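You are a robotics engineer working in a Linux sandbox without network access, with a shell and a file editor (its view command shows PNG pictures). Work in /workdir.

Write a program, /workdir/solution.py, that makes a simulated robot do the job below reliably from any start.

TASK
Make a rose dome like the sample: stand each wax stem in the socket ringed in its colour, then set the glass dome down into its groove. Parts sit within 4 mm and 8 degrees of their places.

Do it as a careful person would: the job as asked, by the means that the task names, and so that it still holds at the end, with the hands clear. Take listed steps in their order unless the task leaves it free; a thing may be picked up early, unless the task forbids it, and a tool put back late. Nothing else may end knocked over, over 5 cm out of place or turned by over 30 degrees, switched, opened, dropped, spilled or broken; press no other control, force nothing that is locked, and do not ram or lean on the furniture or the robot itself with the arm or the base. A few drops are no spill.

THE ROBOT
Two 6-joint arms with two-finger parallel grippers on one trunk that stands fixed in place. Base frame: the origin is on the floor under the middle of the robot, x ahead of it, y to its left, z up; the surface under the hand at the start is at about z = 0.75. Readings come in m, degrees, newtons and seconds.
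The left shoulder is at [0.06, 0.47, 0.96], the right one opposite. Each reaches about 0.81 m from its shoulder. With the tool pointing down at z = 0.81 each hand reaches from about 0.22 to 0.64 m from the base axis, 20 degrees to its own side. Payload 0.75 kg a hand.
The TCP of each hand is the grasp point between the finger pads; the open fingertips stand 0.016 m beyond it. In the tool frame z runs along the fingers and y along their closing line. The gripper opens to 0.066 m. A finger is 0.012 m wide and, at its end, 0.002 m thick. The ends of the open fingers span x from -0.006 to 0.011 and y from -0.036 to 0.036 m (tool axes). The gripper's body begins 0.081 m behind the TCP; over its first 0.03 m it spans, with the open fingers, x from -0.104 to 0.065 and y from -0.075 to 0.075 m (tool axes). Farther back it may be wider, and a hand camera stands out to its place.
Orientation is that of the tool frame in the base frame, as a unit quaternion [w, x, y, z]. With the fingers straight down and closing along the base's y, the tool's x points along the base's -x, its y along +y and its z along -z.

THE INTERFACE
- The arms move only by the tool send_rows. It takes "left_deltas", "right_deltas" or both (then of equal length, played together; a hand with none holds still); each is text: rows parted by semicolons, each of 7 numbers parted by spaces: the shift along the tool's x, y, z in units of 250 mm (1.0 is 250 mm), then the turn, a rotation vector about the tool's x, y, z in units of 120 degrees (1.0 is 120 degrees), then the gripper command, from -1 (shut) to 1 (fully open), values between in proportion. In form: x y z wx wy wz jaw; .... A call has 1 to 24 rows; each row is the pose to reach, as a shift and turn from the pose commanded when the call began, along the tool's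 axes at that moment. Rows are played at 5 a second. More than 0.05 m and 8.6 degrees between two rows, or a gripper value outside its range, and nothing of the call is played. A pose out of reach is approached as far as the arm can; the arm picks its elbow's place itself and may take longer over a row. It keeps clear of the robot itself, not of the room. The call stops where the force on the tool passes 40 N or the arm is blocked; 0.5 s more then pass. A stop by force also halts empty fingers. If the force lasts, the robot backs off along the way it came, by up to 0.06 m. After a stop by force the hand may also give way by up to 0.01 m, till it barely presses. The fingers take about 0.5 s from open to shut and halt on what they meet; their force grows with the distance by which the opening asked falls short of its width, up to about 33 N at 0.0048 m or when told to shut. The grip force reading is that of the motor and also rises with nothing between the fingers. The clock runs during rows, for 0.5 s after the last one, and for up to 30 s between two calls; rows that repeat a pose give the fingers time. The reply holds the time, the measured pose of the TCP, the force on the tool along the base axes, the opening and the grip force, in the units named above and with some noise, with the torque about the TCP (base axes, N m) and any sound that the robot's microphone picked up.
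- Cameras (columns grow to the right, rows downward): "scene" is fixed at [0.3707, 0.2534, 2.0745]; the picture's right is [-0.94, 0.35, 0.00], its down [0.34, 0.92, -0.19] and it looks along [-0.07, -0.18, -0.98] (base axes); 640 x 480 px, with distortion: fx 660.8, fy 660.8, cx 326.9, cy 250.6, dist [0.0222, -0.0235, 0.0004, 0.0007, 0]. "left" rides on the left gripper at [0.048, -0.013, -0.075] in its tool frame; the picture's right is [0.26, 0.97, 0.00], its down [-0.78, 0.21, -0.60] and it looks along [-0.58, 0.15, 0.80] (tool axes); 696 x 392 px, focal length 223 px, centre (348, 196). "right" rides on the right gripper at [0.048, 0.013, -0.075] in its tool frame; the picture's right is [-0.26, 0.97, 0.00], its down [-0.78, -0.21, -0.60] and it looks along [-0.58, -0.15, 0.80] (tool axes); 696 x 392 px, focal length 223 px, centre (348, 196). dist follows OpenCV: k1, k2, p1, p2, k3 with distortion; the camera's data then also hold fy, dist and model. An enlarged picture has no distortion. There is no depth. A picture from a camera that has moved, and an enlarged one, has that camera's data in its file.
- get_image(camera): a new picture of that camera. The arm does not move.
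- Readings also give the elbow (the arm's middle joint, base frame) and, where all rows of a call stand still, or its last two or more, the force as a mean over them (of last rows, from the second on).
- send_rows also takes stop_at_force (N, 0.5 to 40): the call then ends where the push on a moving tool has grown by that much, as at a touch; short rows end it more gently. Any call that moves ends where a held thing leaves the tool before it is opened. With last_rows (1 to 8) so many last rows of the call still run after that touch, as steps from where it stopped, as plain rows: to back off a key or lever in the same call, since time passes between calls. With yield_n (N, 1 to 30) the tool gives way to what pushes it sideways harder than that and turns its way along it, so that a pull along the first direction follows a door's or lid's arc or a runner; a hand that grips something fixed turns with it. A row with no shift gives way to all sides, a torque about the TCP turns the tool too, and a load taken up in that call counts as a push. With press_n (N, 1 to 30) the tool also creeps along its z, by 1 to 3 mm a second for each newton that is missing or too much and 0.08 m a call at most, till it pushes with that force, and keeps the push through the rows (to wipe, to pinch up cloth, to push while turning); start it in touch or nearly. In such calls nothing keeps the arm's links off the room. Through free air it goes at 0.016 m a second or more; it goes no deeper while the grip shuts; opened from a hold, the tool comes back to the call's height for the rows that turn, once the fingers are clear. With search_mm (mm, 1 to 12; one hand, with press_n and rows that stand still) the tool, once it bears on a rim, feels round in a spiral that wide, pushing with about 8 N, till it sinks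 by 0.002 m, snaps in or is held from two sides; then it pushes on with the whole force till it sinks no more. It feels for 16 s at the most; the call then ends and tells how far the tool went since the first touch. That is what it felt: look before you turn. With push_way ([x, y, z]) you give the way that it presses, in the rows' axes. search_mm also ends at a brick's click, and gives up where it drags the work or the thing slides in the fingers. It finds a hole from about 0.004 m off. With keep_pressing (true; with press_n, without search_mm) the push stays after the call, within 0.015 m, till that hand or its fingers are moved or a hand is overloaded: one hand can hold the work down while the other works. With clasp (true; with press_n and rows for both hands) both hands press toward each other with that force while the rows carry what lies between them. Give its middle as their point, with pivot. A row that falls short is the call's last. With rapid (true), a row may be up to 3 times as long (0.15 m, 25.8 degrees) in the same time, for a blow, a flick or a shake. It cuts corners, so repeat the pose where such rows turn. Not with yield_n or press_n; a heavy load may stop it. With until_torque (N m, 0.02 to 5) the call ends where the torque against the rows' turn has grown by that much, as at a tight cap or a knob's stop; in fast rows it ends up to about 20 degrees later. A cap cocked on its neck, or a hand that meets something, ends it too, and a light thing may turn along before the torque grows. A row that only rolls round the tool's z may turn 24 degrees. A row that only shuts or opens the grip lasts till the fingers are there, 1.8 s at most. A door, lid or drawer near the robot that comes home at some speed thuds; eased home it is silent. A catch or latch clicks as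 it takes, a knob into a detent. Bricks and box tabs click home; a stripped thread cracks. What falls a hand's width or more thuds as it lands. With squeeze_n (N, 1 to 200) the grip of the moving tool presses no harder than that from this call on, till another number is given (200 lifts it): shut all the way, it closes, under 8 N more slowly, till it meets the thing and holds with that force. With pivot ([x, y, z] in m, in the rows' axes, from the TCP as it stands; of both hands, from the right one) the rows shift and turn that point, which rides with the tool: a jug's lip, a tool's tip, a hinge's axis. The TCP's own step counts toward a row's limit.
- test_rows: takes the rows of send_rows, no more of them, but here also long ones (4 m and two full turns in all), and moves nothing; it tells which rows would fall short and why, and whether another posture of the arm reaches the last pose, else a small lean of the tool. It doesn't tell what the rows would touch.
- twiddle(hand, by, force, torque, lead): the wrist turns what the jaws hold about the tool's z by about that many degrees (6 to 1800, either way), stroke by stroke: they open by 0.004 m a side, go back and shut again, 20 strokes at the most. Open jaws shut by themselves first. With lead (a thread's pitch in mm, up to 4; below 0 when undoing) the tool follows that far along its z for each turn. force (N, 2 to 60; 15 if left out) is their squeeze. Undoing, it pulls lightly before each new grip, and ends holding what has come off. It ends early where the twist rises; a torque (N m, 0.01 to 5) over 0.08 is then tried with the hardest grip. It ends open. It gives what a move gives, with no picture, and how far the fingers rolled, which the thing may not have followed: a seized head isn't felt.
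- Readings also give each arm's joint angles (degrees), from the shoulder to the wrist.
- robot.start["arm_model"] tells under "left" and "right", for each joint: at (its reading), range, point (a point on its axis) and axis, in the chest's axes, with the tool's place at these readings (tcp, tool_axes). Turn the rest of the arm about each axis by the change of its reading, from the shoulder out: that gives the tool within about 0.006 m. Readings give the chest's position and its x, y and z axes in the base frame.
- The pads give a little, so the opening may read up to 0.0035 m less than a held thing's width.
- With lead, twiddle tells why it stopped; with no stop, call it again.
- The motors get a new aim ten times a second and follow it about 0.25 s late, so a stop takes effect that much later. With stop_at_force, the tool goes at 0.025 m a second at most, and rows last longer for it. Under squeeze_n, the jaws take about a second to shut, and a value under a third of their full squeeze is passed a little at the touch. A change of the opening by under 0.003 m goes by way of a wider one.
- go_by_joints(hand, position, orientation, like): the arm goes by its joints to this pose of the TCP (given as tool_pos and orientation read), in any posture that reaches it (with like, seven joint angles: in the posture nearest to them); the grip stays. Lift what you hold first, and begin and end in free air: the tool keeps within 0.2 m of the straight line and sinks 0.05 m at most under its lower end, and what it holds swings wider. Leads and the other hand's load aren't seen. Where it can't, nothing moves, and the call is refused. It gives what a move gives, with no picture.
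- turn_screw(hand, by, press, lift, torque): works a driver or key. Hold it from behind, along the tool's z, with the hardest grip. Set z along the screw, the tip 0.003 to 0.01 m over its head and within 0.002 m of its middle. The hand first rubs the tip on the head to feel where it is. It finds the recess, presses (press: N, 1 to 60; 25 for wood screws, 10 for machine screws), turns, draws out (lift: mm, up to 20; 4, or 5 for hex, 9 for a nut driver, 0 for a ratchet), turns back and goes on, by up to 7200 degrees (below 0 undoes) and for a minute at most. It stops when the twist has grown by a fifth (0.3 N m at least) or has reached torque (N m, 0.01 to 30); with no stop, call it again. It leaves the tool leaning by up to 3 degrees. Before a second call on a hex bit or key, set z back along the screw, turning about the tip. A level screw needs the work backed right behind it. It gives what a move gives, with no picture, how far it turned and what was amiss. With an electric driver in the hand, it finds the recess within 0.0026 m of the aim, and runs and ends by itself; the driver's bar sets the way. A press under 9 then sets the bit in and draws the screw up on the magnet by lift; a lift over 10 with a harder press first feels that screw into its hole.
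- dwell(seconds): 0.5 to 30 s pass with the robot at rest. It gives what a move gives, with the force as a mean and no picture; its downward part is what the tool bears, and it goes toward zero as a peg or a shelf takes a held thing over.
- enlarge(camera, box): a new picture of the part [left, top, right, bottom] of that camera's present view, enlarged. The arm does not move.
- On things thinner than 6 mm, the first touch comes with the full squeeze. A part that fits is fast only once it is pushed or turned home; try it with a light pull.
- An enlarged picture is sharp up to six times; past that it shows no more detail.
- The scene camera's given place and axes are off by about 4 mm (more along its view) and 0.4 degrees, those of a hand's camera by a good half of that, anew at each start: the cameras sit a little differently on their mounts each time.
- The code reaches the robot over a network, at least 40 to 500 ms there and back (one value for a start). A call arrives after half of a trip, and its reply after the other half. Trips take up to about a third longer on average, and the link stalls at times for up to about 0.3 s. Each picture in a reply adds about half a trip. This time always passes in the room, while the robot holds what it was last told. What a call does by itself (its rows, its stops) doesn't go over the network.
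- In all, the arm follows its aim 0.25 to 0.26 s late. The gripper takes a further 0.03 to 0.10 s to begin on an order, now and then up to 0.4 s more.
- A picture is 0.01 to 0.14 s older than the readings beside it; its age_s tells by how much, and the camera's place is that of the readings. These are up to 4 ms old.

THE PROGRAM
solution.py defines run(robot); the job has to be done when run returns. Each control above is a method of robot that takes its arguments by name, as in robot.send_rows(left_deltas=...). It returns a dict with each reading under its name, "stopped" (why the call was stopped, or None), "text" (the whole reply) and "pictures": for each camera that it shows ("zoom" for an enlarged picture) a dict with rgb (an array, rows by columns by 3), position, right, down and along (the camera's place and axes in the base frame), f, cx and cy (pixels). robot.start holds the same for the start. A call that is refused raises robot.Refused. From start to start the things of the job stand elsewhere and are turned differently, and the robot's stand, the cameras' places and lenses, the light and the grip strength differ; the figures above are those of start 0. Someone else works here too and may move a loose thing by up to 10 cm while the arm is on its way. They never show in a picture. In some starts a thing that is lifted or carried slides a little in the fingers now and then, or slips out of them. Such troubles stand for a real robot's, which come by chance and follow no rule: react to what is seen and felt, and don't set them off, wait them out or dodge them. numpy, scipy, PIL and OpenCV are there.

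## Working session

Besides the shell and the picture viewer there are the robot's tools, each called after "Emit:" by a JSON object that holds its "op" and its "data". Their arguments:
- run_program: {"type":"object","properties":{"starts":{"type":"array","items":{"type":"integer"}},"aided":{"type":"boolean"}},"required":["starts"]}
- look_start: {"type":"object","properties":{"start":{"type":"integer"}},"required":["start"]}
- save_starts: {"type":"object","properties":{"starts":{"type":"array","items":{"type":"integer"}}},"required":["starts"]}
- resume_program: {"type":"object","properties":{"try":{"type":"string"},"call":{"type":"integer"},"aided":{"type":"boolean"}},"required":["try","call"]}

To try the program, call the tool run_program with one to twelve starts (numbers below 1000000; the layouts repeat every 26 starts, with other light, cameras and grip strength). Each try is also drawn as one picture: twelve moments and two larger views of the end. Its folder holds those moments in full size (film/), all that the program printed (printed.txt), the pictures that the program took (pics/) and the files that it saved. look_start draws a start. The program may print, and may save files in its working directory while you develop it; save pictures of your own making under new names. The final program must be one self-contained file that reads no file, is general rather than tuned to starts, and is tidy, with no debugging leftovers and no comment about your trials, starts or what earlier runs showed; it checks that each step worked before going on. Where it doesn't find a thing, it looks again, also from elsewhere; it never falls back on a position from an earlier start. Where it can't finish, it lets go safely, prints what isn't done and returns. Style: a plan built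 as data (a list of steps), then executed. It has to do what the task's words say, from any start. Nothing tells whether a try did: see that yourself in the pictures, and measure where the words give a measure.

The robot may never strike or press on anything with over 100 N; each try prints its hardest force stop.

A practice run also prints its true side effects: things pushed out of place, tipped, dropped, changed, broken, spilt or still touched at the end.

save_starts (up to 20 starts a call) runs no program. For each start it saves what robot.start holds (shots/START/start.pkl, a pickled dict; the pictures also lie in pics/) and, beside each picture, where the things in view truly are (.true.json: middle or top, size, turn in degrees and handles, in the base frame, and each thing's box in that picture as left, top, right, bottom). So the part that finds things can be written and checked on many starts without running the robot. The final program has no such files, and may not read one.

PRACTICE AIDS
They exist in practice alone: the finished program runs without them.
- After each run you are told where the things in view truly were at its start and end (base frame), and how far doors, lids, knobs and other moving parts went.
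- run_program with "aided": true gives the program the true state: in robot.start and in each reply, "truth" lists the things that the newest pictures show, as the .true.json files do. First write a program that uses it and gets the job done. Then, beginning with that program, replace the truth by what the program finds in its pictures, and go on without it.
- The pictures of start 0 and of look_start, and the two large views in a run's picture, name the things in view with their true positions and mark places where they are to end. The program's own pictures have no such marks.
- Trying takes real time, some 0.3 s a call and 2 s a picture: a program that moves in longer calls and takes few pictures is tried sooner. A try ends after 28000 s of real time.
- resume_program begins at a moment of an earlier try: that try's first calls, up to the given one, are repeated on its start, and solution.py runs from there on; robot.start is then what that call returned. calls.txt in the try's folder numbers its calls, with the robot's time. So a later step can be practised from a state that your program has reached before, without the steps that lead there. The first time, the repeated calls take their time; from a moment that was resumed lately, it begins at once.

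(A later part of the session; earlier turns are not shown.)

View /workdir/dev/m.png

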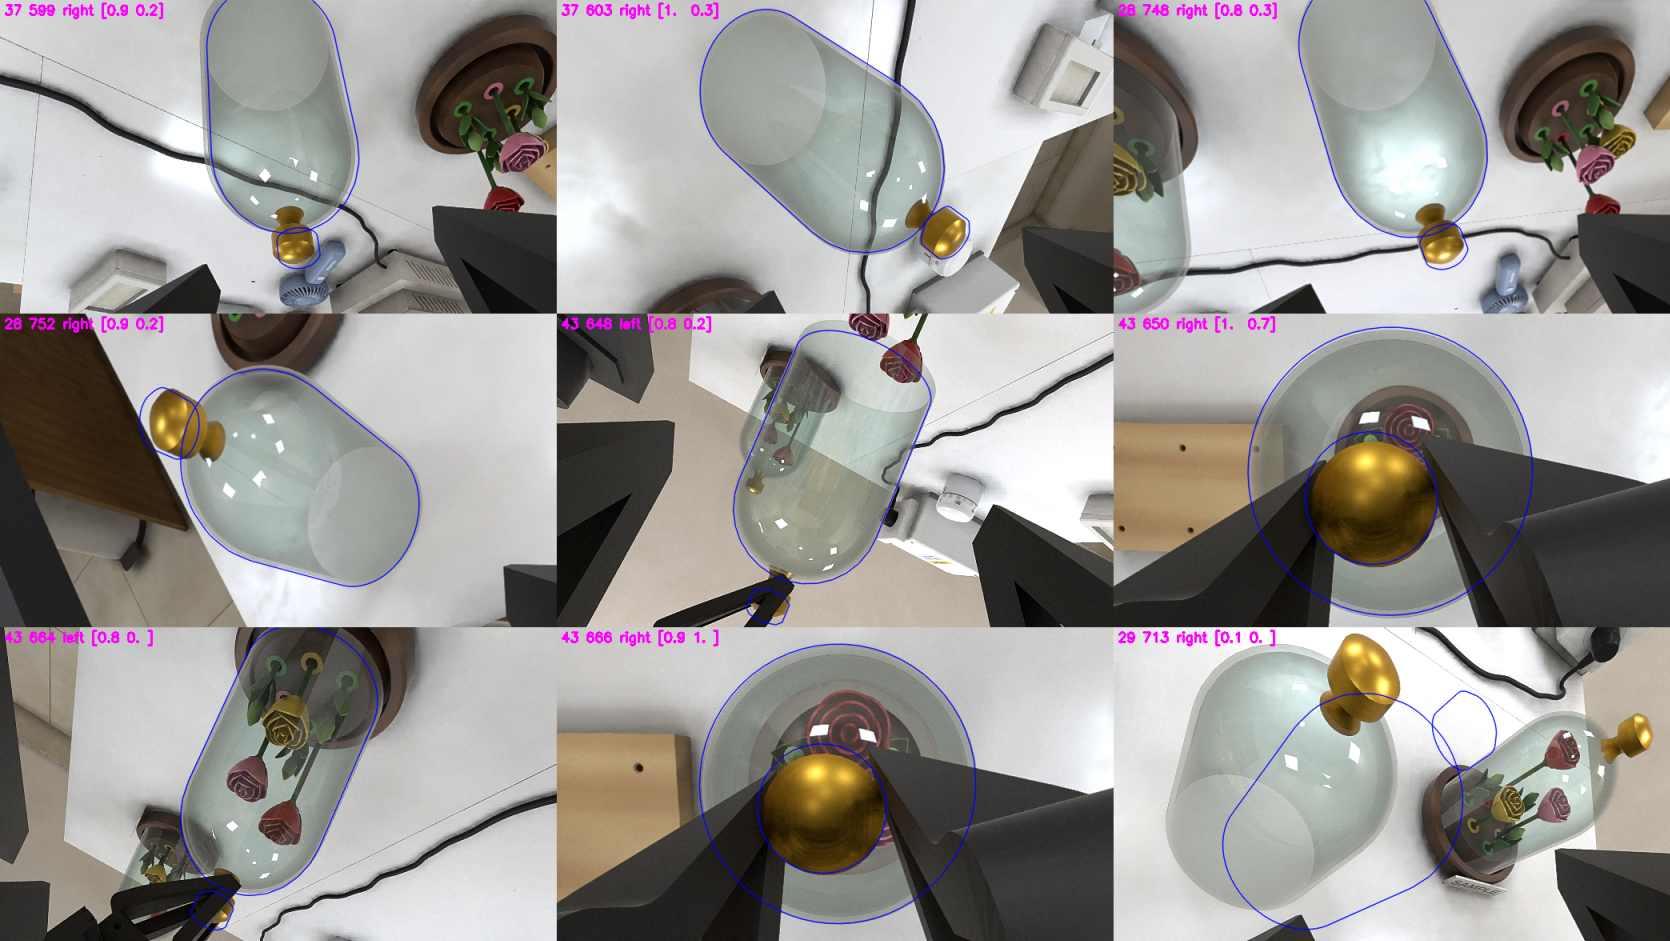

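```bash
cd /workdir; ls; wc -l src/*; ls runs 2>/dev/null | tail -5; cat src/10_geometry.py src/20_arm.py
```

```text
dev
pics
runs
shots
solution.py
src
start0
  123 src/10_geometry.py
  299 src/20_arm.py
  232 src/30_view.py
  284 src/40_parts.py
   90 src/50_survey.py
  322 src/60_rig.py
  255 src/70_grips.py
  305 src/80_stems.py
   75 src/90_plan.py
 1985 total
019_start37
019_start42
019_start43
019_start47
019_start50
"""Builds a rose dome: stands six wax stems in their sockets and sets the glass dome over them.

The arms are first calibrated on the plinth's coloured rings. Every part is then located
in several pictures before it is gripped, located again in the fingers, steered into
its place by sight and checked there. Units are metres and radians.
"""
import itertools
from contextlib import suppress
from copy import copy
from dataclasses import dataclass, replace
from functools import cache

import cv2
import numpy as np
from scipy.spatial.distance import cdist
from scipy.spatial.transform import Rotation

rad, deg, norm = np.radians, np.degrees, np.linalg.norm

TABLE = 0.75
UP = np.array([0.0, 0.0, 1.0])
LEVEL = np.array([1.0, 1.0, 0.0])


class Setback(Exception):
    """An action did not have the effect it should have had."""


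# ---------------------------------------------------------------- geometry

def unit(v):
    return v / np.maximum(norm(v, axis=-1, keepdims=True), 1e-12)


def angle_between(a, b):
    return np.arccos(np.clip(np.sum(unit(a) * unit(b), axis=-1), -1, 1))


def across(vector, ray):
    """The part of a vector that is square to a ray."""
    return vector - unit(ray) * (vector @ unit(ray))


def heading(angle):
    return np.stack([np.cos(angle), np.sin(angle), np.zeros_like(angle)], axis=-1)


def direction(bearing, rise):
    return heading(bearing) * np.cos(rise)[..., None] + UP * np.sin(rise)[..., None]


def rot_y(angle):
    c, s = np.cos(angle), np.sin(angle)
    return np.array([[c, 0, s], [0, 1.0, 0], [-s, 0, c]])


def rot_z(angle):
    c, s = np.cos(angle), np.sin(angle)
    return np.array([[c, -s, 0], [s, c, 0], [0, 0, 1.0]])


def rot(vector):
    return cv2.Rodrigues(np.array(vector, float))[0]


def rotvec(matrix):
    return Rotation.from_matrix(matrix).as_rotvec()


def swing(a, b):
    """The smallest rotation that takes direction a to direction b."""
    return rot(unit(np.cross(a, b)) * angle_between(a, b))


def axes_from(z, toward_x):
    """Rotations with the given z axes and their x axes as near to `toward_x` as can be."""
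    y = unit(np.cross(z, toward_x))
    return np.stack([np.cross(y, z), y, np.broadcast_to(z, y.shape)], axis=-1)


def pose(rotation=np.eye(3), position=(0, 0, 0)):
    """A 4 x 4 transform, or a stack of them."""
    rotation, position = np.asarray(rotation), np.asarray(position)
    out = np.zeros(np.broadcast_shapes(rotation.shape[:-2], position.shape[:-1]) + (4, 4))
    out[..., :3, :3], out[..., :3, 3], out[..., 3, 3] = rotation, position, 1
    return out


def inverse(frame):
    return np.linalg.inv(frame)


def apply(frame, points):
    """Points (n x 3) carried by a transform, or by each of a stack."""
    return points @ np.swapaxes(frame[..., :3, :3], -1, -2) + frame[..., None, :3, 3]


def shifted(frame, shift):
    return pose(frame[..., :3, :3], frame[..., :3, 3] + shift)


def turned_about(point, rotation):
    return pose(rotation, point - rotation @ point)


def blend(a, b, share):
    """The pose a share of the way from a to b."""
    turn = rot(rotvec(a[:3, :3].T @ b[:3, :3]) * share)
    return pose(a[:3, :3] @ turn, a[:3, 3] + (b[:3, 3] - a[:3, 3]) * share)


def circle(radius, height, count):
    return radius * heading(np.arange(count) * 2 * np.pi / count) + height * UP


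def grid(*values):
    """Every combination of the values, one to a row."""
    return np.array(list(itertools.product(*values)), float)


def ramp(x, zero, one):
    return np.clip((x - zero) / (one - zero), 0, 1)


# ---------------------------------------------------------------- arms

UPPER_ARM = np.array([0.05955, 0.0, 0.3])
FOREARM = 0.3
WRIST_TO_TCP = 0.1998
JOINT_LOW = rad([-175, -104, 2, -175, -105, -175])
JOINT_HIGH = rad([175, 70, 165, 175, 126, 175])
FULL_OPENING = 0.066
HAND_LENS = (222.8, 348.0, 196.0, (696, 392))

# Expected size of each error that calibration finds: joint zeros, camera shift and
# turn, base shift and turn.
ERROR_SIZE = np.array([rad(2.5)] * 6 + [0.003] * 3 + [rad(0.3)] * 3
                      + [0.012, 0.012, 0.003] + [rad(0.3), rad(0.3), rad(0.6)])


def finger_section(depth, opening, counts=(2, 2)):
    """Points over the cross-section of the finger at +y, some depth behind its end."""
    return grid(np.linspace(-0.0049 - min(0.4 * depth, 0.03), 0.005 + min(0.29 * depth, 0.021), counts[0]),
                opening / 2 + np.linspace(0.1 * depth - 0.0003, 0.0012 + min(0.47 * depth, 0.0265),
                                          counts[1]), [-depth])


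def finger_solids(opening):
    corners = np.vstack([finger_section(depth, opening) for depth in (0, 0.056, 0.072)])
    return [corners, corners * [1, -1, 1]]


def balls(points, radius):
    """Spheres, as rows of x, y, z and radius."""
    return np.concatenate([points, np.broadcast_to(radius, points.shape[:-1])[..., None]], axis=-1)


def hand_balls(opening):
    """Spheres that cover a hand, in its tip frame."""
    def box(*spans):
        return grid(*(np.linspace(low, high, (high - low) // 25 + 2) / 1000 for low, high in spans))

    finger = np.vstack([balls(finger_section(depth, opening, (3 + (depth > 0.02), 2)), 0.07 * depth)
                        for depth in (0, 0.005, 0.011, 0.018, 0.026, 0.036, 0.047, 0.06, 0.075)])
    body = np.vstack([box((-36, 22), (-71, 71), (-111, -91)), box((-115, -50), (-18, 18), (-149, -112)),
                      box((40, 56), (-21, 21), (-105, -89))])
    wrist = np.outer([-0.13, -0.16, -0.19, -0.215], UP)
    return np.vstack([finger, finger * [1, -1, 1, 1], balls(body, 0.011), balls(wrist, 0.045)])


class Arm:
    """One arm. Its `tip` frame has the tool's axes and lies midway between the fingers' ends.
    `held` is the part in the fingers, in that frame, and `taken_at` the tip pose that took it;
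    `claimed` lists tip poses still to come."""

    def __init__(self, robot, name):
        self.robot, self.name = robot, name
        self.side = side = 1 if name == "right" else -1
        start = robot.start
        self.shoulder = np.round(np.add(start["chest position"],
                                        start["arm_model"][name]["point"][1]), 3)
        axes = [[-0.2566 * side, 0.9665, 0], [-0.7752, -0.2058 * side, -0.5973],
                [-0.5773, -0.1532 * side, 0.802]]
        self.mount = pose(rot(rotvec(np.transpose(axes))), [0.0477, 0.0127 * side, -0.0747])
        self.tip_mount = pose(position=[0.0039, 0, 0.016])
        self.errors = np.zeros(len(ERROR_SIZE))
        self.jaw = start[name + "_opening"]
        self.held = self.taken_at = None
        self.claimed = []
        self.read(start)
        self.command = self.links(self.q)[0]

    # Kinematics

    def links(self, q):
        """The nominal tool pose, and a point on and the direction of each joint's axis."""
        turret = rot_z(self.side * q[0])
        elbow = self.shoulder + turret @ rot_y(q[1]) @ UPPER_ARM
        forearm = turret @ rot_y(q[1] + q[2])
        wrist = elbow + FOREARM * forearm[:, 2]
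        rolled = forearm @ rot_z(self.side * q[3])
        tool = rolled @ rot_y(q[4]) @ rot_z(self.side * q[5])
        points = np.array([self.shoulder, self.shoulder, elbow, wrist, wrist, wrist])
        axes = np.array([self.side * UP, turret[:, 1], turret[:, 1], self.side * forearm[:, 2],
                         rolled[:, 1], self.side * tool[:, 2]])
        return pose(tool, wrist + WRIST_TO_TCP * tool[:, 2]), points, axes

    def gravity(self, q):
        """The torque that the weight of the arm and its load puts on each joint."""
        tool, points, axes = self.links(q)
        shoulder, elbow, wrist = points[1:4]
        mass = np.array([0, 0.8, 0.32, 0.41, 0.12, 0.6, self.held.mass if self.held else 0])
        centre = np.array([shoulder, 0.3 * shoulder + 0.7 * elbow, 0.65 * elbow + 0.35 * wrist,
                           0.16 * elbow + 0.84 * wrist, wrist + 0.045 * tool[:3, 2],
                           tool[:3] @ [-0.012, 0, -0.095, 1], tool[:3, 3]])
        carried = np.triu(np.ones((6, 7))) * mass
        lever = carried @ centre - carried.sum(1)[:, None] * points
        return 9.81 * (lever[:, 0] * axes[:, 1] - lever[:, 1] * axes[:, 0])

    def friction(self, q):
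        """Middle and half width of the band, about its command, in which each joint can rest."""
        torque = self.gravity(q)
        sag = torque * [0, 0.158, 0.125, 0.8, 0.3, 0]
        band = np.array([0.09, 0.15, 0.27, 0.08, 0.13, 0.03]) + abs(torque) * [0, 0.083, 0, 0, 0, 0]
        return rad(sag), rad(band)

    def base(self, errors):
        return shifted(turned_about(self.shoulder, rot(errors[15:18])), errors[12:15])

    def tool_at(self, q, errors):
        return self.base(errors) @ self.links(q + errors[:6])[0]

    def camera_mount(self, errors):
        return pose(rot(errors[9:12]) @ self.mount[:3, :3], self.mount[:3, 3] + errors[6:9])

    def tip_at(self, q):
        return self.tool_at(q, self.errors) @ self.tip_mount

    @property
    def tip(self):
        return self.tip_at(self.q)

    @property
    def carried(self):
        """The held part, in the base frame."""
        return replace(self.held, frame=self.tip @ self.held.frame)

    @property
    def holds_well(self):
        return abs(self.opening - self.held.gauge) < self.held.gauge / 4 + 0.0011

    @property
    def eye(self):
        """The camera's pose in the tip frame."""
        return inverse(self.tip_mount) @ self.camera_mount(self.errors)

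    def postures(self, tips, errors=None):
        """For a stack of tip poses, the joint angles with the wrist bent either way
        (n x 2 x 6); NaN where out of reach."""
        errors = self.errors if errors is None else errors
        tools = inverse(self.base(errors)) @ tips @ inverse(self.tip_mount)
        wrist = tools[:, :3, 3] - WRIST_TO_TCP * tools[:, :3, 2] - self.shoulder
        upper, crank = norm(UPPER_ARM), np.arctan2(UPPER_ARM[0], UPPER_ARM[2])
        span = norm(wrist, axis=1)
        span = np.where((span < upper + FOREARM - 1e-4) & (span > 0.15), span, np.nan)
        bearing = np.arctan2(wrist[:, 1], wrist[:, 0])
        dip = np.arctan2(norm(wrist[:, :2], axis=1), wrist[:, 2])
        lift = dip - np.arccos((upper**2 + span**2 - FOREARM**2) / (2 * upper * span)) - crank
        pitch = dip + np.arccos((FOREARM**2 + span**2 - upper**2) / (2 * FOREARM * span))
        along = heading(bearing) * np.sin(pitch)[:, None] + UP * np.cos(pitch)[:, None]
        hinge = heading(bearing + np.pi / 2)
        m = np.stack([np.cross(hinge, along), hinge, along], axis=1) @ tools[:, :3, :3]
        q = np.stack([np.stack([self.side * bearing, lift, pitch - lift,
                                self.side * np.arctan2(way * m[:, 1, 2], way * m[:, 0, 2]),
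                                way * np.arccos(np.clip(m[:, 2, 2], -1, 1)),
                                self.side * np.arctan2(way * m[:, 2, 1], -way * m[:, 2, 0])], axis=1)
                      for way in (1, -1)], axis=1) - errors[:6]
        inside = np.all((q > JOINT_LOW + rad(3)) & (q < JOINT_HIGH - rad(3)), axis=2)
        return np.where(inside[..., None], q, np.nan)

    def joints_for(self, tip, near, errors=None):
        """The joint readings nearest to `near` that give this tip pose."""
        options = [q for q in self.postures(tip[None], errors)[0] if np.isfinite(q[0])]
        if not options:
            raise Setback(f"the {self.name} arm cannot reach a pose")
        return min(options, key=lambda q: norm(q - near))

    def body(self, tips, opening=None):
        """For a stack of tip poses, spheres that cover the arm and the hand: as it is, with
        its load, or else empty and opened so far."""
        hand = hand_balls(self.opening if opening is None else opening)
        if self.held and opening is None:
            hand = np.vstack([hand, self.held.balls])
        wrist = tips[:, :3, 3] - (WRIST_TO_TCP + self.tip_mount[2, 3]) * tips[:, :3, 2]
        span = wrist - self.shoulder
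        bend = np.sqrt(np.maximum(FOREARM**2 - np.sum(span**2, axis=1, keepdims=True) / 4, 0))
        elbow = self.shoulder + span / 2 + bend * unit(np.cross(np.cross(span, UP), span))
        limbs = np.concatenate([np.linspace(wrist, elbow, 8, axis=1)[:, 1:],
                                np.linspace(elbow, self.shoulder, 6, axis=1)[:, 1:4]], axis=1)
        return np.concatenate([balls(apply(tips, hand[:, :3]), hand[:, 3]), balls(limbs, 0.058)], axis=1)

    def calibrate(self, sightings, plinth):
        """Fits the arm's errors to (joint readings, plinth pose as the camera saw it) pairs, and
        tells by how much each sighting is then missed."""
        def misses(x):
            errors, rows = x * ERROR_SIZE, []
            for q, seen in sightings:
                expected = inverse(self.tool_at(q, errors) @ self.camera_mount(errors)) @ plinth
                turn = cv2.Rodrigues(expected[:3, :3] @ seen[:3, :3].T)[0].ravel()
                rows += [(expected - seen)[:3, 3] / [0.00025, 0.00025, 0.0004], turn / rad([0.15, 0.15, 0.07])]
            return np.concatenate(rows)

        x, _, gaps = solve(misses, len(ERROR_SIZE), rounds=10)
        self.errors = x * ERROR_SIZE
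        return 0.00025 * norm(gaps.reshape(-1, 6)[:, :3], axis=1)

    # Motion

    def read(self, reply):
        """Takes over the readings, sharpening the joint angles with the finer positions."""
        q = rad(np.delete(reply[self.name + "_joint angles"], 2))
        tool, points, axes = self.links(q)
        at_tool = np.cross(axes, tool[:3, 3] - points).T
        at_elbow = np.cross(axes, points[2] - points).T * [1, 1, 0, 0, 0, 0]
        slopes = np.vstack([at_tool / 1e-4, at_elbow / 2.5e-4, np.eye(6) / rad(0.04)])
        gaps = np.concatenate([(reply[self.name + "_tool_pos"] - tool[:3, 3]) / 1e-4,
                               (reply[self.name + "_elbow"] - points[2]) / 2.5e-4, np.zeros(6)])
        self.q = q + np.linalg.lstsq(slopes, gaps, rcond=None)[0]
        self.opening = reply[self.name + "_opening"]

    def play(self, commands, jaws=None):
        """Sends commanded tool poses as rows."""
        jaws = [self.jaw] * len(commands) if jaws is None else jaws
        for first in range(0, len(commands), 24):
            origin, rows = inverse(self.command), []
            for self.command, self.jaw in zip(commands[first:first + 24], jaws[first:]):
                step = origin @ self.command
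                row = [*step[:3, 3] / 0.25, *rotvec(step[:3, :3]) / rad(120),
                       np.clip(2 * self.jaw / FULL_OPENING - 1, -1, 1)]
                rows.append(" ".join(f"{x:.6f}" for x in row))
            try:
                reply = self.robot.send_rows(**{self.name + "_deltas": "; ".join(rows)})
            except self.robot.Refused as refusal:
                self.command = inverse(origin)
                raise Setback(f"the {self.name} arm would not move: {refusal}") from None
            self.take_reply(reply)

    def take_reply(self, reply):
        self.read(reply)
        if reply["stopped"]:
            self.command = self.links(self.q - self.friction(self.q)[0])[0]
            raise Setback(f"the {self.name} arm was {reply['stopped']}")

    def swing_to(self, q):
        """A long move through free air, by the joints, in legs that bow little."""
        start, middle, end = (self.links(stop)[0][:3, 3] for stop in np.linspace(self.q, q, 3))
        if middle[2] > min(start[2], end[2]) - 0.02 and norm(middle - (start + end) / 2) < 0.08:
            sag, band = self.friction(q)
            with suppress(self.robot.Refused):
                return self.go_by_joints(q - sag + band * np.sign(q - self.q))
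        if np.max(abs(q - self.q)) < rad(20):
            return self.follow(np.linspace(self.q, q, 7)[1:])
        self.swing_to((self.q + q) / 2)
        return self.swing_to(q)

    def go_by_joints(self, aim):
        command = self.links(aim)[0]
        x, y, z, w = Rotation.from_matrix(command[:3, :3]).as_quat().tolist()
        reply = self.robot.go_by_joints(hand=self.name, position=command[:3, 3].tolist(),
                                        orientation=[w, x, y, z], like=np.insert(deg(aim), 2, 0).tolist())
        self.command = command
        self.take_reply(reply)

    def rest(self):
        self.read(self.robot.dwell(seconds=0.5))

    def follow(self, path):
        """Runs through joint angles, leading each moving joint by its friction."""
        commands, last, before = [], self.command, self.q
        travel = np.sum(np.abs(np.diff([self.q, *path], axis=0)), axis=0)
        for q in path:
            sag, band = self.friction(q)
            lead = np.sign(q - before) * ramp(travel, rad(0.01), rad(0.03))
            command = self.links(q - sag + lead * band)[0]
            step = inverse(last) @ command
            parts = int(max(norm(step[:3, 3]) / 0.045, norm(rotvec(step[:3, :3])) / rad(8))) + 1
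            commands += [blend(last, command, (k + 1) / parts) for k in range(parts)]
            last, before = command, q
        self.play(commands)

    def glide(self, target, speed=0.06):
        """Moves the tip along a straight line, easing in and out."""
        origin = self.tip
        way = max(norm(target[:3, 3] - origin[:3, 3]),
                  0.1 * norm(rotvec(origin[:3, :3].T @ target[:3, :3])))
        count = int(np.ceil(5 * way / speed)) + 2
        path = [self.q]
        for share in np.sin(np.linspace(0, np.pi / 2, count + 1)[1:]) ** 1.5:
            path.append(self.joints_for(blend(origin, target, share), path[-1]))
            if np.max(abs(path[-1] - path[-2])) > rad(40):
                raise Setback(f"the {self.name} wrist would have to flip")
        self.follow(path[1:])

    def settle(self, target, tolerance, rounds=3):
        """Takes up what friction has left of a move."""
        for _ in range(rounds):
            if norm((self.tip - target)[:3, 3] * [1, 1, 0.6]) < tolerance:
                return
            sag, band = self.friction(self.q)
            aim = self.joints_for(self.command @ self.tip_mount, self.q, 0 * self.errors)
            gap = 0.8 * (self.joints_for(target, self.q) - self.q)
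            slack = np.maximum(0.8 * band - np.sign(gap) * (aim + sag - self.q), 0)
            command = self.links(aim + gap + np.sign(gap) * slack * ramp(abs(gap), rad(0.01), rad(0.05)))[0]
            self.play([blend(self.command, command, 0.7), command, command])

    def relax(self):
        """Stops pressing on whatever the hand or its load touches."""
        self.play([self.links(self.q - self.friction(self.q)[0])[0]] * 2)

    def set_jaw(self, width, rows=1):
        self.play([self.command] * rows, np.linspace(self.jaw, width, rows + 1)[1:])
```

```bash
cd /workdir; cat src/30_view.py src/40_parts.py
```

```text
# ---------------------------------------------------------------- pictures

class View:
    """A picture with its camera's pose. `field(name)` tells, from 0 to 1, how much each
    pixel looks like that material."""

    def __init__(self, rgb, camera, f, cx, cy):
        self.rgb, self.camera, self.f, self.centre = rgb, camera, f, np.array([cx, cy]) - 0.5
        self.seen = np.ones(rgb.shape[:2], np.float32)
        self.fields = {}

    @property
    def origin(self):
        return self.camera[:3, 3]

    def project(self, points, camera=None):
        camera = self.camera if camera is None else camera
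        local = (points - camera[:3, 3]) @ camera[:3, :3]
        return self.centre + self.f * local[..., :2] / np.maximum(local[..., 2:], 1e-3)

    def rays(self, pixels):
        flat = (np.asarray(pixels, float) - self.centre) / self.f
        return unit(flat @ self.camera[:3, :2].T + self.camera[:3, 2])

    def on_level(self, pixels, height):
        rays = self.rays(pixels)
        return self.origin + rays * ((height - self.origin[2]) / rays[..., 2])[..., None]

    def scale(self, point):
        """Pixels per metre at a point."""
        return self.f / max((point - self.origin) @ self.camera[:3, 2], 0.02)

    def around(self, pixel, half):
        """The square part of this view around a pixel."""
        left, top = np.maximum(np.round(pixel).astype(int) - half, 0)
        return View(self.rgb[top:top + 2 * half, left:left + 2 * half], self.camera, self.f,
                    *(self.centre + 0.5 - [left, top]))

    def field(self, name, blur=0.0):
        key = name, round(blur, 1)
        if key not in self.fields:
            self.fields[key] = (cv2.GaussianBlur(self.field(name), (0, 0), key[1]) if key[1]
                                else self.material(name).astype(np.float32))
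        return self.fields[key]

    def material(self, name):
        image = cv2.GaussianBlur(self.rgb, (0, 0), 0.7)
        light = image.max(axis=2)
        red, green, blue = np.moveaxis(np.log(image + 8), 2, 0)
        rg, gb = red - green, green - blue
        return {
            "green": lambda: ramp(rg, -0.02, -0.17) * ramp(gb, 0.05, 0.2) * ramp(light, 8, 18),
            "red": lambda: ramp(rg, 0.55, 0.85) * ramp(gb, 0.9, 0.6),
            "yellow": lambda: (ramp(gb, 0.55, 0.8) * ramp(rg, 0.6, 0.45) * ramp(rg, -0.05, 0.05)
                               * ramp(light, 50, 90)),
            "pink": lambda: (ramp(rg, 0.15, 0.3) * ramp(gb, 0.1, 0.0) * ramp(rg, 1.0, 0.8)
                             * ramp(light, 70, 120)),
            "gold": lambda: ramp(gb, 0.5, 0.9) * ramp(rg, 0.0, 0.1),
            "wood": lambda: ramp(gb, 0.15, 0.3) * ramp(rg, 0.05, 0.12) * ramp(light, 90, 120),
            "brown": lambda: ramp(rg + gb, 0.05, 0.22) * ramp(rg, 0, 0.07) * ramp(light, 160, 120),
            "pale": lambda: ramp(rg + gb, 0.18, 0.1) * ramp(light, 120, 150),
            "shade": lambda: -red,
        }[name]()

    def hide(self, pieces, margin=2):
        """Marks what lies behind these convex solids as not seen."""
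        for corners in pieces:
            if np.min((corners - self.origin) @ self.camera[:3, 2]) > 0.005:
                hull = cv2.convexHull(np.round(self.project(corners)).astype(np.int32))
                cv2.fillConvexPoly(self.seen, hull, 0)
                cv2.polylines(self.seen, [hull], True, 0, 2 * margin + 1)

    def hiding(self, parts, margin=4):
        """A copy of the view in which these parts are hidden."""
        view = copy(self)
        view.seen = self.seen.copy()
        view.hide([solid for part in parts for solid in part.solids], margin)
        return view

    def find_edges(self, name, pixels, outward, reach):
        """Along each outward normal, where the material ends, and how clearly."""
        steps = np.arange(-reach - 3, reach + 3.01, 0.5)
        track = pixels[:, None] + outward[:, None] * steps[:, None]
        kernel = -np.arange(-6, 7) * np.exp(-np.arange(-6, 7) ** 2 / 18)
        kernel = (kernel / kernel[:6].sum()).astype(np.float32)
        drop = cv2.filter2D(sample(self.field(name), track), -1, kernel[None])
        drop *= cv2.erode(sample(self.seen, track), np.ones((1, 11), np.uint8))
        drop, steps = drop[:, 5:-5], steps[5:-5]
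        best = np.argmax((drop * (1 - 0.3 * (steps / reach) ** 2))[:, 1:-1], axis=1) + 1
        before, peak, after = (drop[np.arange(len(best)), best + k] for k in (-1, 0, 1))
        fine = np.clip(0.5 * (before - after) / np.minimum(before - 2 * peak + after, -1e-6), -1, 1)
        return pixels + outward * (steps[best] + 0.5 * fine)[:, None], peak


def sample(image, pixels):
    """Bilinear values of an image; zero outside it."""
    flat = pixels.reshape(-1, 2).astype(np.float32)
    grid = np.resize(flat, (len(flat) // 1024 + 1, 1024, 2))
    return cv2.remap(image, grid, None, cv2.INTER_LINEAR).ravel()[:len(flat)].reshape(pixels.shape[:-1])


def outline(view, corners, spacing):
    """Points along the outline of a convex solid in a view, and their outward normals there."""
    pixels = view.project(corners)
    order = cv2.convexHull(pixels.astype(np.float32), returnPoints=False).ravel()
    ends = np.roll(order, -1)
    sides = pixels[ends] - pixels[order]
    run = np.concatenate([[0], np.cumsum(norm(sides, axis=1))])
    at = np.linspace(0, run[-1], int(np.clip(run[-1] / spacing, 16, 400)), endpoint=False)
    side = np.searchsorted(run, at, side="right") - 1
    share = ((at - run[side]) / (run[side + 1] - run[side]))[:, None]
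    points = corners[order[side]] * (1 - share) + corners[ends[side]] * share
    normals = unit(sides[side][:, ::-1] * [1, -1])
    return points, normals * np.sign(np.sum((view.project(points) - pixels.mean(0)) * normals))


def best_shift(view, marks, reach):
    """The shift in the picture, within `reach` pixels, that best lays weighted marks on their
    materials; marks are (material, pixels, weight)."""
    reach = int(reach)
    total = np.zeros((2 * reach + 1, 2 * reach + 1), np.float32)
    for name, pixels, weight in marks:
        padded = np.pad(view.field(name, 1.5), 2 * reach + 1)
        for u, v in np.round(pixels).astype(int) + reach + 1:
            window = padded[max(v, 0):max(v + 2 * reach + 1, 0), max(u, 0):max(u + 2 * reach + 1, 0)]
            if window.shape == total.shape:
                total += weight / len(pixels) * window
    row, column = np.unravel_index(np.argmax(total), total.shape)
    return np.array([column, row]) - reach, total[row, column]


def solve(residuals, count, rounds=6):
    """Robust least squares over unknowns that each have a unit Gaussian prior. Gives the
    unknowns, their covariance and the residuals."""
    x = np.zeros(count)
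    for index in range(rounds):
        gap = residuals(x)
        if index % 2 == 0:
            slopes = np.stack([(residuals(x + 1e-4 * e) - gap) / 1e-4 for e in np.eye(count)], axis=1)
        width = max(1.5, 2 * np.median(abs(gap))) if len(gap) else 1
        weighted = slopes.T / (1 + (gap / width) ** 2)
        stiffness = weighted @ slopes + np.eye(count)
        x = x - np.linalg.solve(stiffness, weighted @ gap + x)
    return x, np.linalg.inv(stiffness), residuals(x)


class Eyes:
    """Takes pictures, balances their colours and gives them their calibrated poses."""

    def __init__(self, robot, arms):
        self.robot, self.arms = robot, arms
        picture = robot.start["pictures"]["scene"]
        axes = np.stack([picture["right"], picture["down"], picture["along"]], axis=1)
        self.scene_pose = pose(rot(rotvec(axes)), picture["position"])
        self.scene_lens = picture["f"], picture["cx"], picture["cy"], picture["rgb"].shape[1::-1]
        self.whites = {name: [] for name in ("scene", *arms)}

    def pose_and_lens(self, name):
        if name == "scene":
            return self.scene_pose, self.scene_lens
        return self.arms[name].tip @ self.arms[name].eye, HAND_LENS

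    def balance(self, name, view):
        """Scales a view's colours so that the table top is a light grey."""
        rows, columns = np.nonzero(view.seen[::4, ::4])
        ahead = view.on_level(4 * np.stack([columns, rows], axis=1), TABLE)[:, 0] > 0.33
        pixels = view.rgb[4 * rows[ahead], 4 * columns[ahead]]
        light = pixels.max(axis=1)
        pale = pixels[(pixels.min(axis=1) > 0.72 * light) & (light > 110)]
        gain = 1.0
        if len(pale) > 1000:
            gain = 200 / np.median(pale[:, 1])
            pale = pale[pale.max(axis=1) < 250]
        if len(pale) > 1000:
            self.whites[name].append(np.median(pale / pale[:, 1:2], axis=0))
        view.rgb *= gain / np.median(self.whites[name] or [np.ones(3)], axis=0)

    def crop(self, name, box):
        """An enlarged view of a box in a camera's picture."""
        picture = self.robot.enlarge(camera=name, box=[int(round(x)) for x in box])["pictures"]["zoom"]
        view = View(picture["rgb"].astype(np.float32), self.pose_and_lens(name)[0],
                    picture["f"], picture["cx"], picture["cy"])
        for arm in self.arms.values():
            view.hide([apply(arm.tip, piece) for piece in finger_solids(arm.opening)])
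        self.balance(name, view)
        return view

    def look(self, name, points, margin):
        """The closest view that holds these points with a margin around them."""
        self.arms[name].rest()
        camera, (f, cx, cy, size) = self.pose_and_lens(name)
        local = apply(inverse(camera), np.atleast_2d(points))
        depth = np.maximum(local[:, 2:], 0.02)
        pixels, pad = [cx, cy] + f * local[:, :2] / depth, f * margin / depth
        low, high = np.clip([(pixels - pad).min(0), (pixels + pad).max(0)], 0, size)
        half = np.clip(np.max((high - low) / size), 1 / 6, 1) * np.array(size) / 2
        middle = np.clip((low + high) / 2, half, size - half)
        return self.crop(name, [*(middle - half), *(middle + half)])

    def tiles(self, name):
        """The whole picture of a camera as four enlarged views."""
        for arm in self.arms.values():
            arm.rest()
        size = np.array(self.pose_and_lens(name)[1][3])
        return [self.crop(name, [*(size * corner), *(size * np.add(corner, 0.525))])
                for corner in itertools.product((0, 0.475), repeat=2)]


MAP_CORNER, MAP_SIZE, MAP_LEVEL = np.array([0.85, 0.65]), (1200, 720), TABLE + 0.008


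def top_view(tiles):
    """Views taken from one place, joined into a view straight down with a millimetre to the pixel."""
    origin = tiles[0].origin
    camera = pose([[0, -1, 0], [-1, 0, 0], [0, 0, -1]], origin)
    centre = 1000 * (MAP_CORNER - origin[:2])[::-1]
    view = View(np.zeros(MAP_SIZE[::-1] + (3,), np.float32), camera,
                1000 * (origin[2] - MAP_LEVEL), *centre)
    view.seen[:] = 0
    ground = view.on_level(np.stack(np.meshgrid(*map(np.arange, MAP_SIZE)), axis=-1), MAP_LEVEL)
    layers = []
    for tile in tiles:
        source = tile.project(ground).astype(np.float32)
        layers.append((cv2.remap(tile.seen, source, None, cv2.INTER_LINEAR) > 0.999,
                       cv2.remap(tile.rgb, source, None, cv2.INTER_LINEAR)))
    for covered, rgb in sorted(layers, key=lambda layer: -layer[0].sum()):
        shared, new = covered & (view.seen > 0), covered & (view.seen == 0)
        gain = np.median((view.rgb[shared] + 1) / (rgb[shared] + 1)) if shared.sum() > 200 else 1
        view.rgb[new], view.seen[new] = gain * rgb[new], 1
    return view



# ---------------------------------------------------------------- parts

def lathe(profile, count=32):
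    """The corners of a solid of revolution, from (radius, height) pairs in millimetres."""
    return np.vstack([circle(radius / 1000, height / 1000, count) for radius, height in profile])


@dataclass
class Piece:
    """A convex solid of one material. Between the heights in `span` its outline is true to
    `rough`, and shows as a step of at least `clarity` in the material's field."""
    material: str
    corners: np.ndarray
    rough: float = 0.0002
    span: tuple = (-1.0, 1.0)
    clarity: float = 0.35


def axis_frame(origin, axis):
    return pose(swing(UP, axis), origin)


# The plinth's frame lies in the middle of its top face, with x toward the red socket.
PLINTH_HEIGHT, PLINTH_RADIUS, GROOVE_DEPTH, SOCKET_DEPTH = 0.028, 0.058, 0.018, 0.018
SOCKETS = {name: (colour, radius * heading(rad(angle))) for name, colour, radius, angle in [
    ("red rose", "red", 0.020, 0), ("yellow rose", "yellow", 0.020, 120),
    ("pink rose", "pink", 0.020, 240), ("left sprig", "green", 0.027, 60),
    ("front sprig", "green", 0.027, 180), ("right sprig", "green", 0.027, 300)]}
RINGS = [Piece(colour, place + circle(0.0072, 0, 32)) for colour, place in SOCKETS.values()]
PLINTH_BODY = Piece("brown", lathe([(57.1, -25.65), (58, -10.85), (56.2, -8.95), (39, 0)], 72),
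                    0.0003, span=(-1, -0.008))

# The dome's frame lies in the middle of its rim.
DOME_RADIUS, KNOB_HEIGHT = 0.046, 0.1555
GLASS = Piece("shade", lathe([(46, 0), *(46 * heading(rad(np.arange(0, 90, 12)))[:, :2] + [0, 91])], 64),
              0.0007, clarity=0.04)
KNOB = Piece("gold", lathe([(6, 146), (11.9, 150), (11.9, 161.5), (9, 164.3), (1, 166)]), 0.0006, span=(0.1495, 1))

BLOCK_SIZE = np.array([0.17, 0.11, 0.025])
BLOCK = Piece("wood", BLOCK_SIZE * list(itertools.product((-0.5, 0.5), (-0.5, 0.5), (0, 1))), 0.001)

STALK_RADIUS = 0.002
STEM_LENGTH = {"green": 0.062, "yellow": 0.070, "pink": 0.092, "red": 0.114}
ROSE_HEAD = np.array([(4, -24.5), (7.5, -23), (10.5, -19), (13, -13), (15, -6), (9, 0)])
SPRIG_LEAVES = np.array([(3, 27), (7, 34), (10, 42), (10, 48), (4.5, 55), (1, 62)])
SPRIG_BUD = [(2.4, 44), (4.3, 50), (4.3, 55.5), (0.9, 62)]


def head_profile(colour):
    return SPRIG_LEAVES if colour == "green" else ROSE_HEAD + [0, 1000 * STEM_LENGTH[colour]]


def head_middle(colour):
    return STEM_LENGTH[colour] - (0.019 if colour == "green" else 0.011)


def bare_length(colour):
    return 0.026 if colour == "green" else STEM_LENGTH[colour] - 0.031


def lying_slope(colour):
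    """How steeply a stem rises from foot to head when it lies on a level surface."""
    radius, height = head_profile(colour).T / 1000
    return np.arctan(np.max((radius - STALK_RADIUS) / height))


@dataclass(eq=False)
class Part:
    """Something to be handled. Its frame lies at its foot, with z toward its top; its `gauge` is
    what the fingers' opening reads when they hold it."""
    frame: np.ndarray

    @property
    def foot(self):
        return self.frame[:3, 3]

    @property
    def axis(self):
        return self.frame[:3, 2]

    @property
    def ends(self):
        return self.foot + np.outer([0, self.length], self.axis)

    @property
    def middle(self):
        return self.ends.mean(axis=0)


class Dome(Part):
    name, length, mass, gauge, pieces = "dome", 0.166, 0.25, 0.0225, [GLASS, KNOB]

    @property
    def knob(self):
        return self.foot + KNOB_HEIGHT * self.axis

    @property
    def solids(self):
        return [apply(self.frame, piece.corners) for piece in self.pieces]

    @property
    def balls(self):
        shell = lathe([(36, height) for height in range(10, 101, 15)] + [(28, 113), (14, 123), (3, 157)], 14)
        return balls(apply(self.frame, shell), 0.012)

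    def measure(self, views, shift, turn):
        """The fit of this part in some views, within about `shift` and `turn` of where it is."""
        moves = (grid(*[np.linspace(-2, 2, 25)] * 3) * shift) @ self.frame[:3, :3].T
        gold = sum(sample(view.field("gold", round(0.006 * view.scale(self.knob))), view.project(self.knob + moves))
                   for view in views)
        guesses = [self.frame @ turned_about(KNOB_HEIGHT * UP, rot_y(share * np.max(turn))) for share in (0, -1, 1)]
        fits = [fit_outline(views, self.pieces, shifted(guess, move), np.minimum(shift, 0.003),
                            np.minimum(turn, 0.04) * LEVEL, (0.008, 0.005, 0.003, 0.0015), pivot=KNOB_HEIGHT)
                for move in (0, moves[np.argmax(gold - 4 * norm(moves, axis=1))]) for guess in guesses]
        return max(fits, key=lambda fit: fit.support.sum())


@dataclass(eq=False)
class Stem(Part):
    colour: str
    mass, gauge = 0.0, 0.003

    @property
    def name(self):
        return self.colour + " stem"

    @property
    def length(self):
        return STEM_LENGTH[self.colour]

    @property
    def pieces(self):
        """The stalk and the head."""
        bare = bare_length(self.colour)
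        stalk = Piece("green", lathe([(1.2, 0), (1.85, 1.5), (1.85, 1000 * bare + 10)], 16),
                      span=(-1, bare - 0.001))
        if self.colour == "green":
            return [stalk, Piece("green", lathe(SPRIG_BUD), 0.0003, span=(0.051, 1))]
        return [stalk, Piece(self.colour, lathe(head_profile(self.colour)), 0.0012, span=(bare + 0.01, 1))]

    @property
    def solids(self):
        return [apply(self.frame, corners)
                for corners in (self.pieces[0].corners, lathe(head_profile(self.colour) * [1.15, 1]))]

    @property
    def balls(self):
        radius, height = np.vstack([(2, 0), (2, 1000 * bare_length(self.colour)),
                                    head_profile(self.colour)]).T / 1000
        along = np.arange(0.002, self.length - 0.005, 0.003)
        size = np.minimum(0.93 * np.interp(along, height, radius), self.length + 0.005 - along)
        return balls(self.foot + np.outer(along, self.axis), size)

    def measure(self, views, shift, turn):
        """The fit of this part in some views, within about `shift` and `turn` of where it is."""
        return fit_outline(views, self.pieces, search_stem(views, self, shift, turn), np.minimum(shift, 0.002),
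                           np.minimum(turn, 0.04) * LEVEL, (0.002, 0.001), pivot=self.length / 2)


def stem_scores(view, colour, heads, axes, blur):
    """How well a stem, at each of these head places and directions, explains a view: up to 1
    for the head, and 1 for every 30 mm of stalk that shows as a thin green line."""
    def cover(material, marks):
        pixels = view.project(feet[:, None] + marks @ plane)
        return sample(view.field(material, blur), pixels), sample(view.seen, pixels)

    feet, sideways = heads - head_middle(colour) * axes, np.cross(axes, unit(heads - view.origin))
    plane = np.stack([axes, unit(sideways)], axis=1)
    flank = [0, STALK_RADIUS + 0.002 + blur]
    blur = np.round(blur * view.scale(heads.mean(axis=0)))

    stalk = np.outer(np.arange(0.001, bare_length(colour), 0.002), [1, 0])
    line, seen = cover("green", stalk)
    line = line - (cover("green", stalk + flank)[0] + cover("green", stalk - flank)[0]) / 2
    score = np.sum((line - 0.12) * seen, axis=1) * norm(sideways, axis=1) * 0.002 / 0.03

    head = head_profile(colour)[1:5, ::-1] / 1000
    inner = np.vstack([head * [1, share] for share in (-0.55, 0, 0.55)])
    outer = np.vstack([(head + [0, 0.005]) * [1, side] for side in (-1, 1)]
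                      + [[STEM_LENGTH[colour] + 0.005, 0]] * 2)
    for marks, weight in (inner, 1.0), (outer, -0.6):
        share, seen = cover(colour, marks)
        score += weight * np.mean(share * seen + 0.25 * (1 - seen), axis=1)
    return score


def search_stem(views, stem, shift, turn):
    """The stem's best frame near a guess, by a random search that narrows round by round."""
    random = np.random.default_rng(0)
    head, own_axes = stem.foot + head_middle(stem.colour) * stem.axis, stem.frame[:3, :3]
    heads, axes = head[None], stem.axis[None]
    for share, blur in (1, 0.003), (0.45, 0.002), (0.2, 0.002), (0.1, 0.001), (0.04, 0.001):
        parents = random.integers(len(heads), size=1500)
        noise = share * random.normal(size=(2, 1500, 3)) * random.random((2, 1500, 1)) * 1.5
        heads = np.vstack([heads, heads[parents] + (shift * noise[0]) @ own_axes.T])
        axes = np.vstack([axes, unit(axes[parents] + np.cross((turn * noise[1]) @ own_axes.T, axes[parents]))])
        scores = sum(stem_scores(view, stem.colour, heads, axes, blur) for view in views)
        strays = np.hstack([(heads - head) @ own_axes / shift, np.cross(stem.axis, axes) @ own_axes / turn])
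        best = np.argsort(0.02 * np.sum(strays**2, axis=1) - scores)[:25]
        heads, axes = heads[best], axes[best]
    return pose(axes_from(axes[0], stem.frame[:3, 0]), heads[0] - head_middle(stem.colour) * axes[0])


@dataclass
class Fit:
    """A fitted frame. `support` is, for each view and piece, the share of the visible outline
    that was found; `doubt` is the uncertainty of the frame's origin."""
    frame: np.ndarray
    support: np.ndarray
    doubt: float


def match_outline(view, piece, frame, reach):
    """Rows of (point of the piece, edge found for it, normal / tolerance), and how many
    points were looked for."""
    scale = view.scale(frame[:3, 3])
    points, normals = outline(view, apply(frame, piece.corners), max(3.0, 0.0012 * scale))
    pixels, points = view.project(points), apply(inverse(frame), points)
    wanted = ((points[:, 2] > piece.span[0]) & (points[:, 2] < piece.span[1])
              & (sample(view.seen, pixels) > 0.99))
    edges, clarity = view.find_edges(piece.material, pixels, normals, max(2.5, round(reach * scale)))
    rows = np.hstack([points, edges, normals / np.hypot(0.7, piece.rough * scale)])
    return rows[wanted & (clarity > piece.clarity)], wanted.sum()


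def fit_outline(views, pieces, guess, shift, turn, reaches=(0.003, 0.002, 0.0012), slack=0.0003, pivot=0.0):
    """Moves a frame, by about `shift` and `turn` in its own axes, until the pieces' outlines lie
    on the edges in the views. It turns about the height `pivot`; each view may be off by `slack`."""
    def moved(x):
        return guess @ shifted(turned_about(pivot * UP, rot(x[3:6] * turn)), x[:3] * shift)

    def misses(x, k, rows):
        offset = x[6 + 2 * k:8 + 2 * k] * slack * views[k].scale(guess[:3, 3])
        pixels = views[k].project(apply(moved(x), rows[:, :3])) + offset
        return np.sum((pixels - rows[:, 3:5]) * rows[:, 5:], axis=1)

    x = np.zeros(6 + 2 * len(views))
    for reach in reaches:
        matches = [[match_outline(view, piece, moved(x), reach + piece.rough) for piece in pieces]
                   for view in views]
        tables = [np.vstack([rows for rows, _ in match]) for match in matches]
        x, spread, _ = solve(lambda x: np.concatenate(
            [misses(x, k, rows) for k, rows in enumerate(tables)]), len(x))
    support = [[np.sum(abs(misses(x, k, rows)) < 2) / max(count, 8) for rows, count in match]
               for k, match in enumerate(matches)]
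    return Fit(moved(x), np.array(support), norm(np.sqrt(np.diag(spread)[:3]) * shift))


def standing_stem(plinth, name):
    colour, place = SOCKETS[name]
    return Stem(plinth @ pose(position=place - SOCKET_DEPTH * UP), colour)


def seated_dome(plinth):
    return Dome(shifted(plinth, -GROOVE_DEPTH * UP))


def align_plinth(view, guess, planted, reach):
    """The plinth's frame, moved across the view by up to `reach` so that its body, the free rings
    and the heads of the planted stems lie on their colours, and a score for that."""
    def marks(material, points, weight):
        return material, view.project(apply(guess, points)), weight

    scale = view.scale(guess[:3, 3])
    spots = [marks(colour, place + circle(0.0055, (name in planted) * (head_middle(colour) - SOCKET_DEPTH), 10),
                   1 / 6) for name, (colour, place) in SOCKETS.items()]
    shift, score = best_shift(view, spots + [marks("brown", circle(0.053, -0.009, 24), 0.5)], reach * scale)
    return shifted(guess, view.camera[:3, :2] @ shift / scale), score


def fit_plinth(view, guess, planted, reach, tilt):
    """The plinth's frame in a view, within about `reach` and `tilt` of a guess, and the share of
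    its rings and rim that bear it out."""
    shift, turn = np.minimum(reach / 3, [0.01, 0.01, 0.002 + 0.1 * tilt]), np.array([tilt, tilt, 0.06])
    aligned, options = align_plinth(view, guess, planted, reach)[0], []
    for frame, first, reaches in [(guess, RINGS + [PLINTH_BODY], [0.002]), (guess, [PLINTH_BODY], [0.01, 0.005]),
                                  (aligned, RINGS, [0.005, 0.003]), (aligned, [PLINTH_BODY], [0.01, 0.005])]:
        clear = view.hiding([standing_stem(frame, name) for name in planted])
        frame = fit_outline([clear], first, frame, shift, turn, reaches, 0).frame
        fit = fit_outline([clear], RINGS + [PLINTH_BODY], frame, shift, turn, (reaches[-1], 0.002, 0.0015, 0.001), 0)
        options.append((fit.frame, (fit.support[0, :-1].mean() + fit.support[0, -1]) / 2))
    return max(options, key=lambda option: option[1])
```

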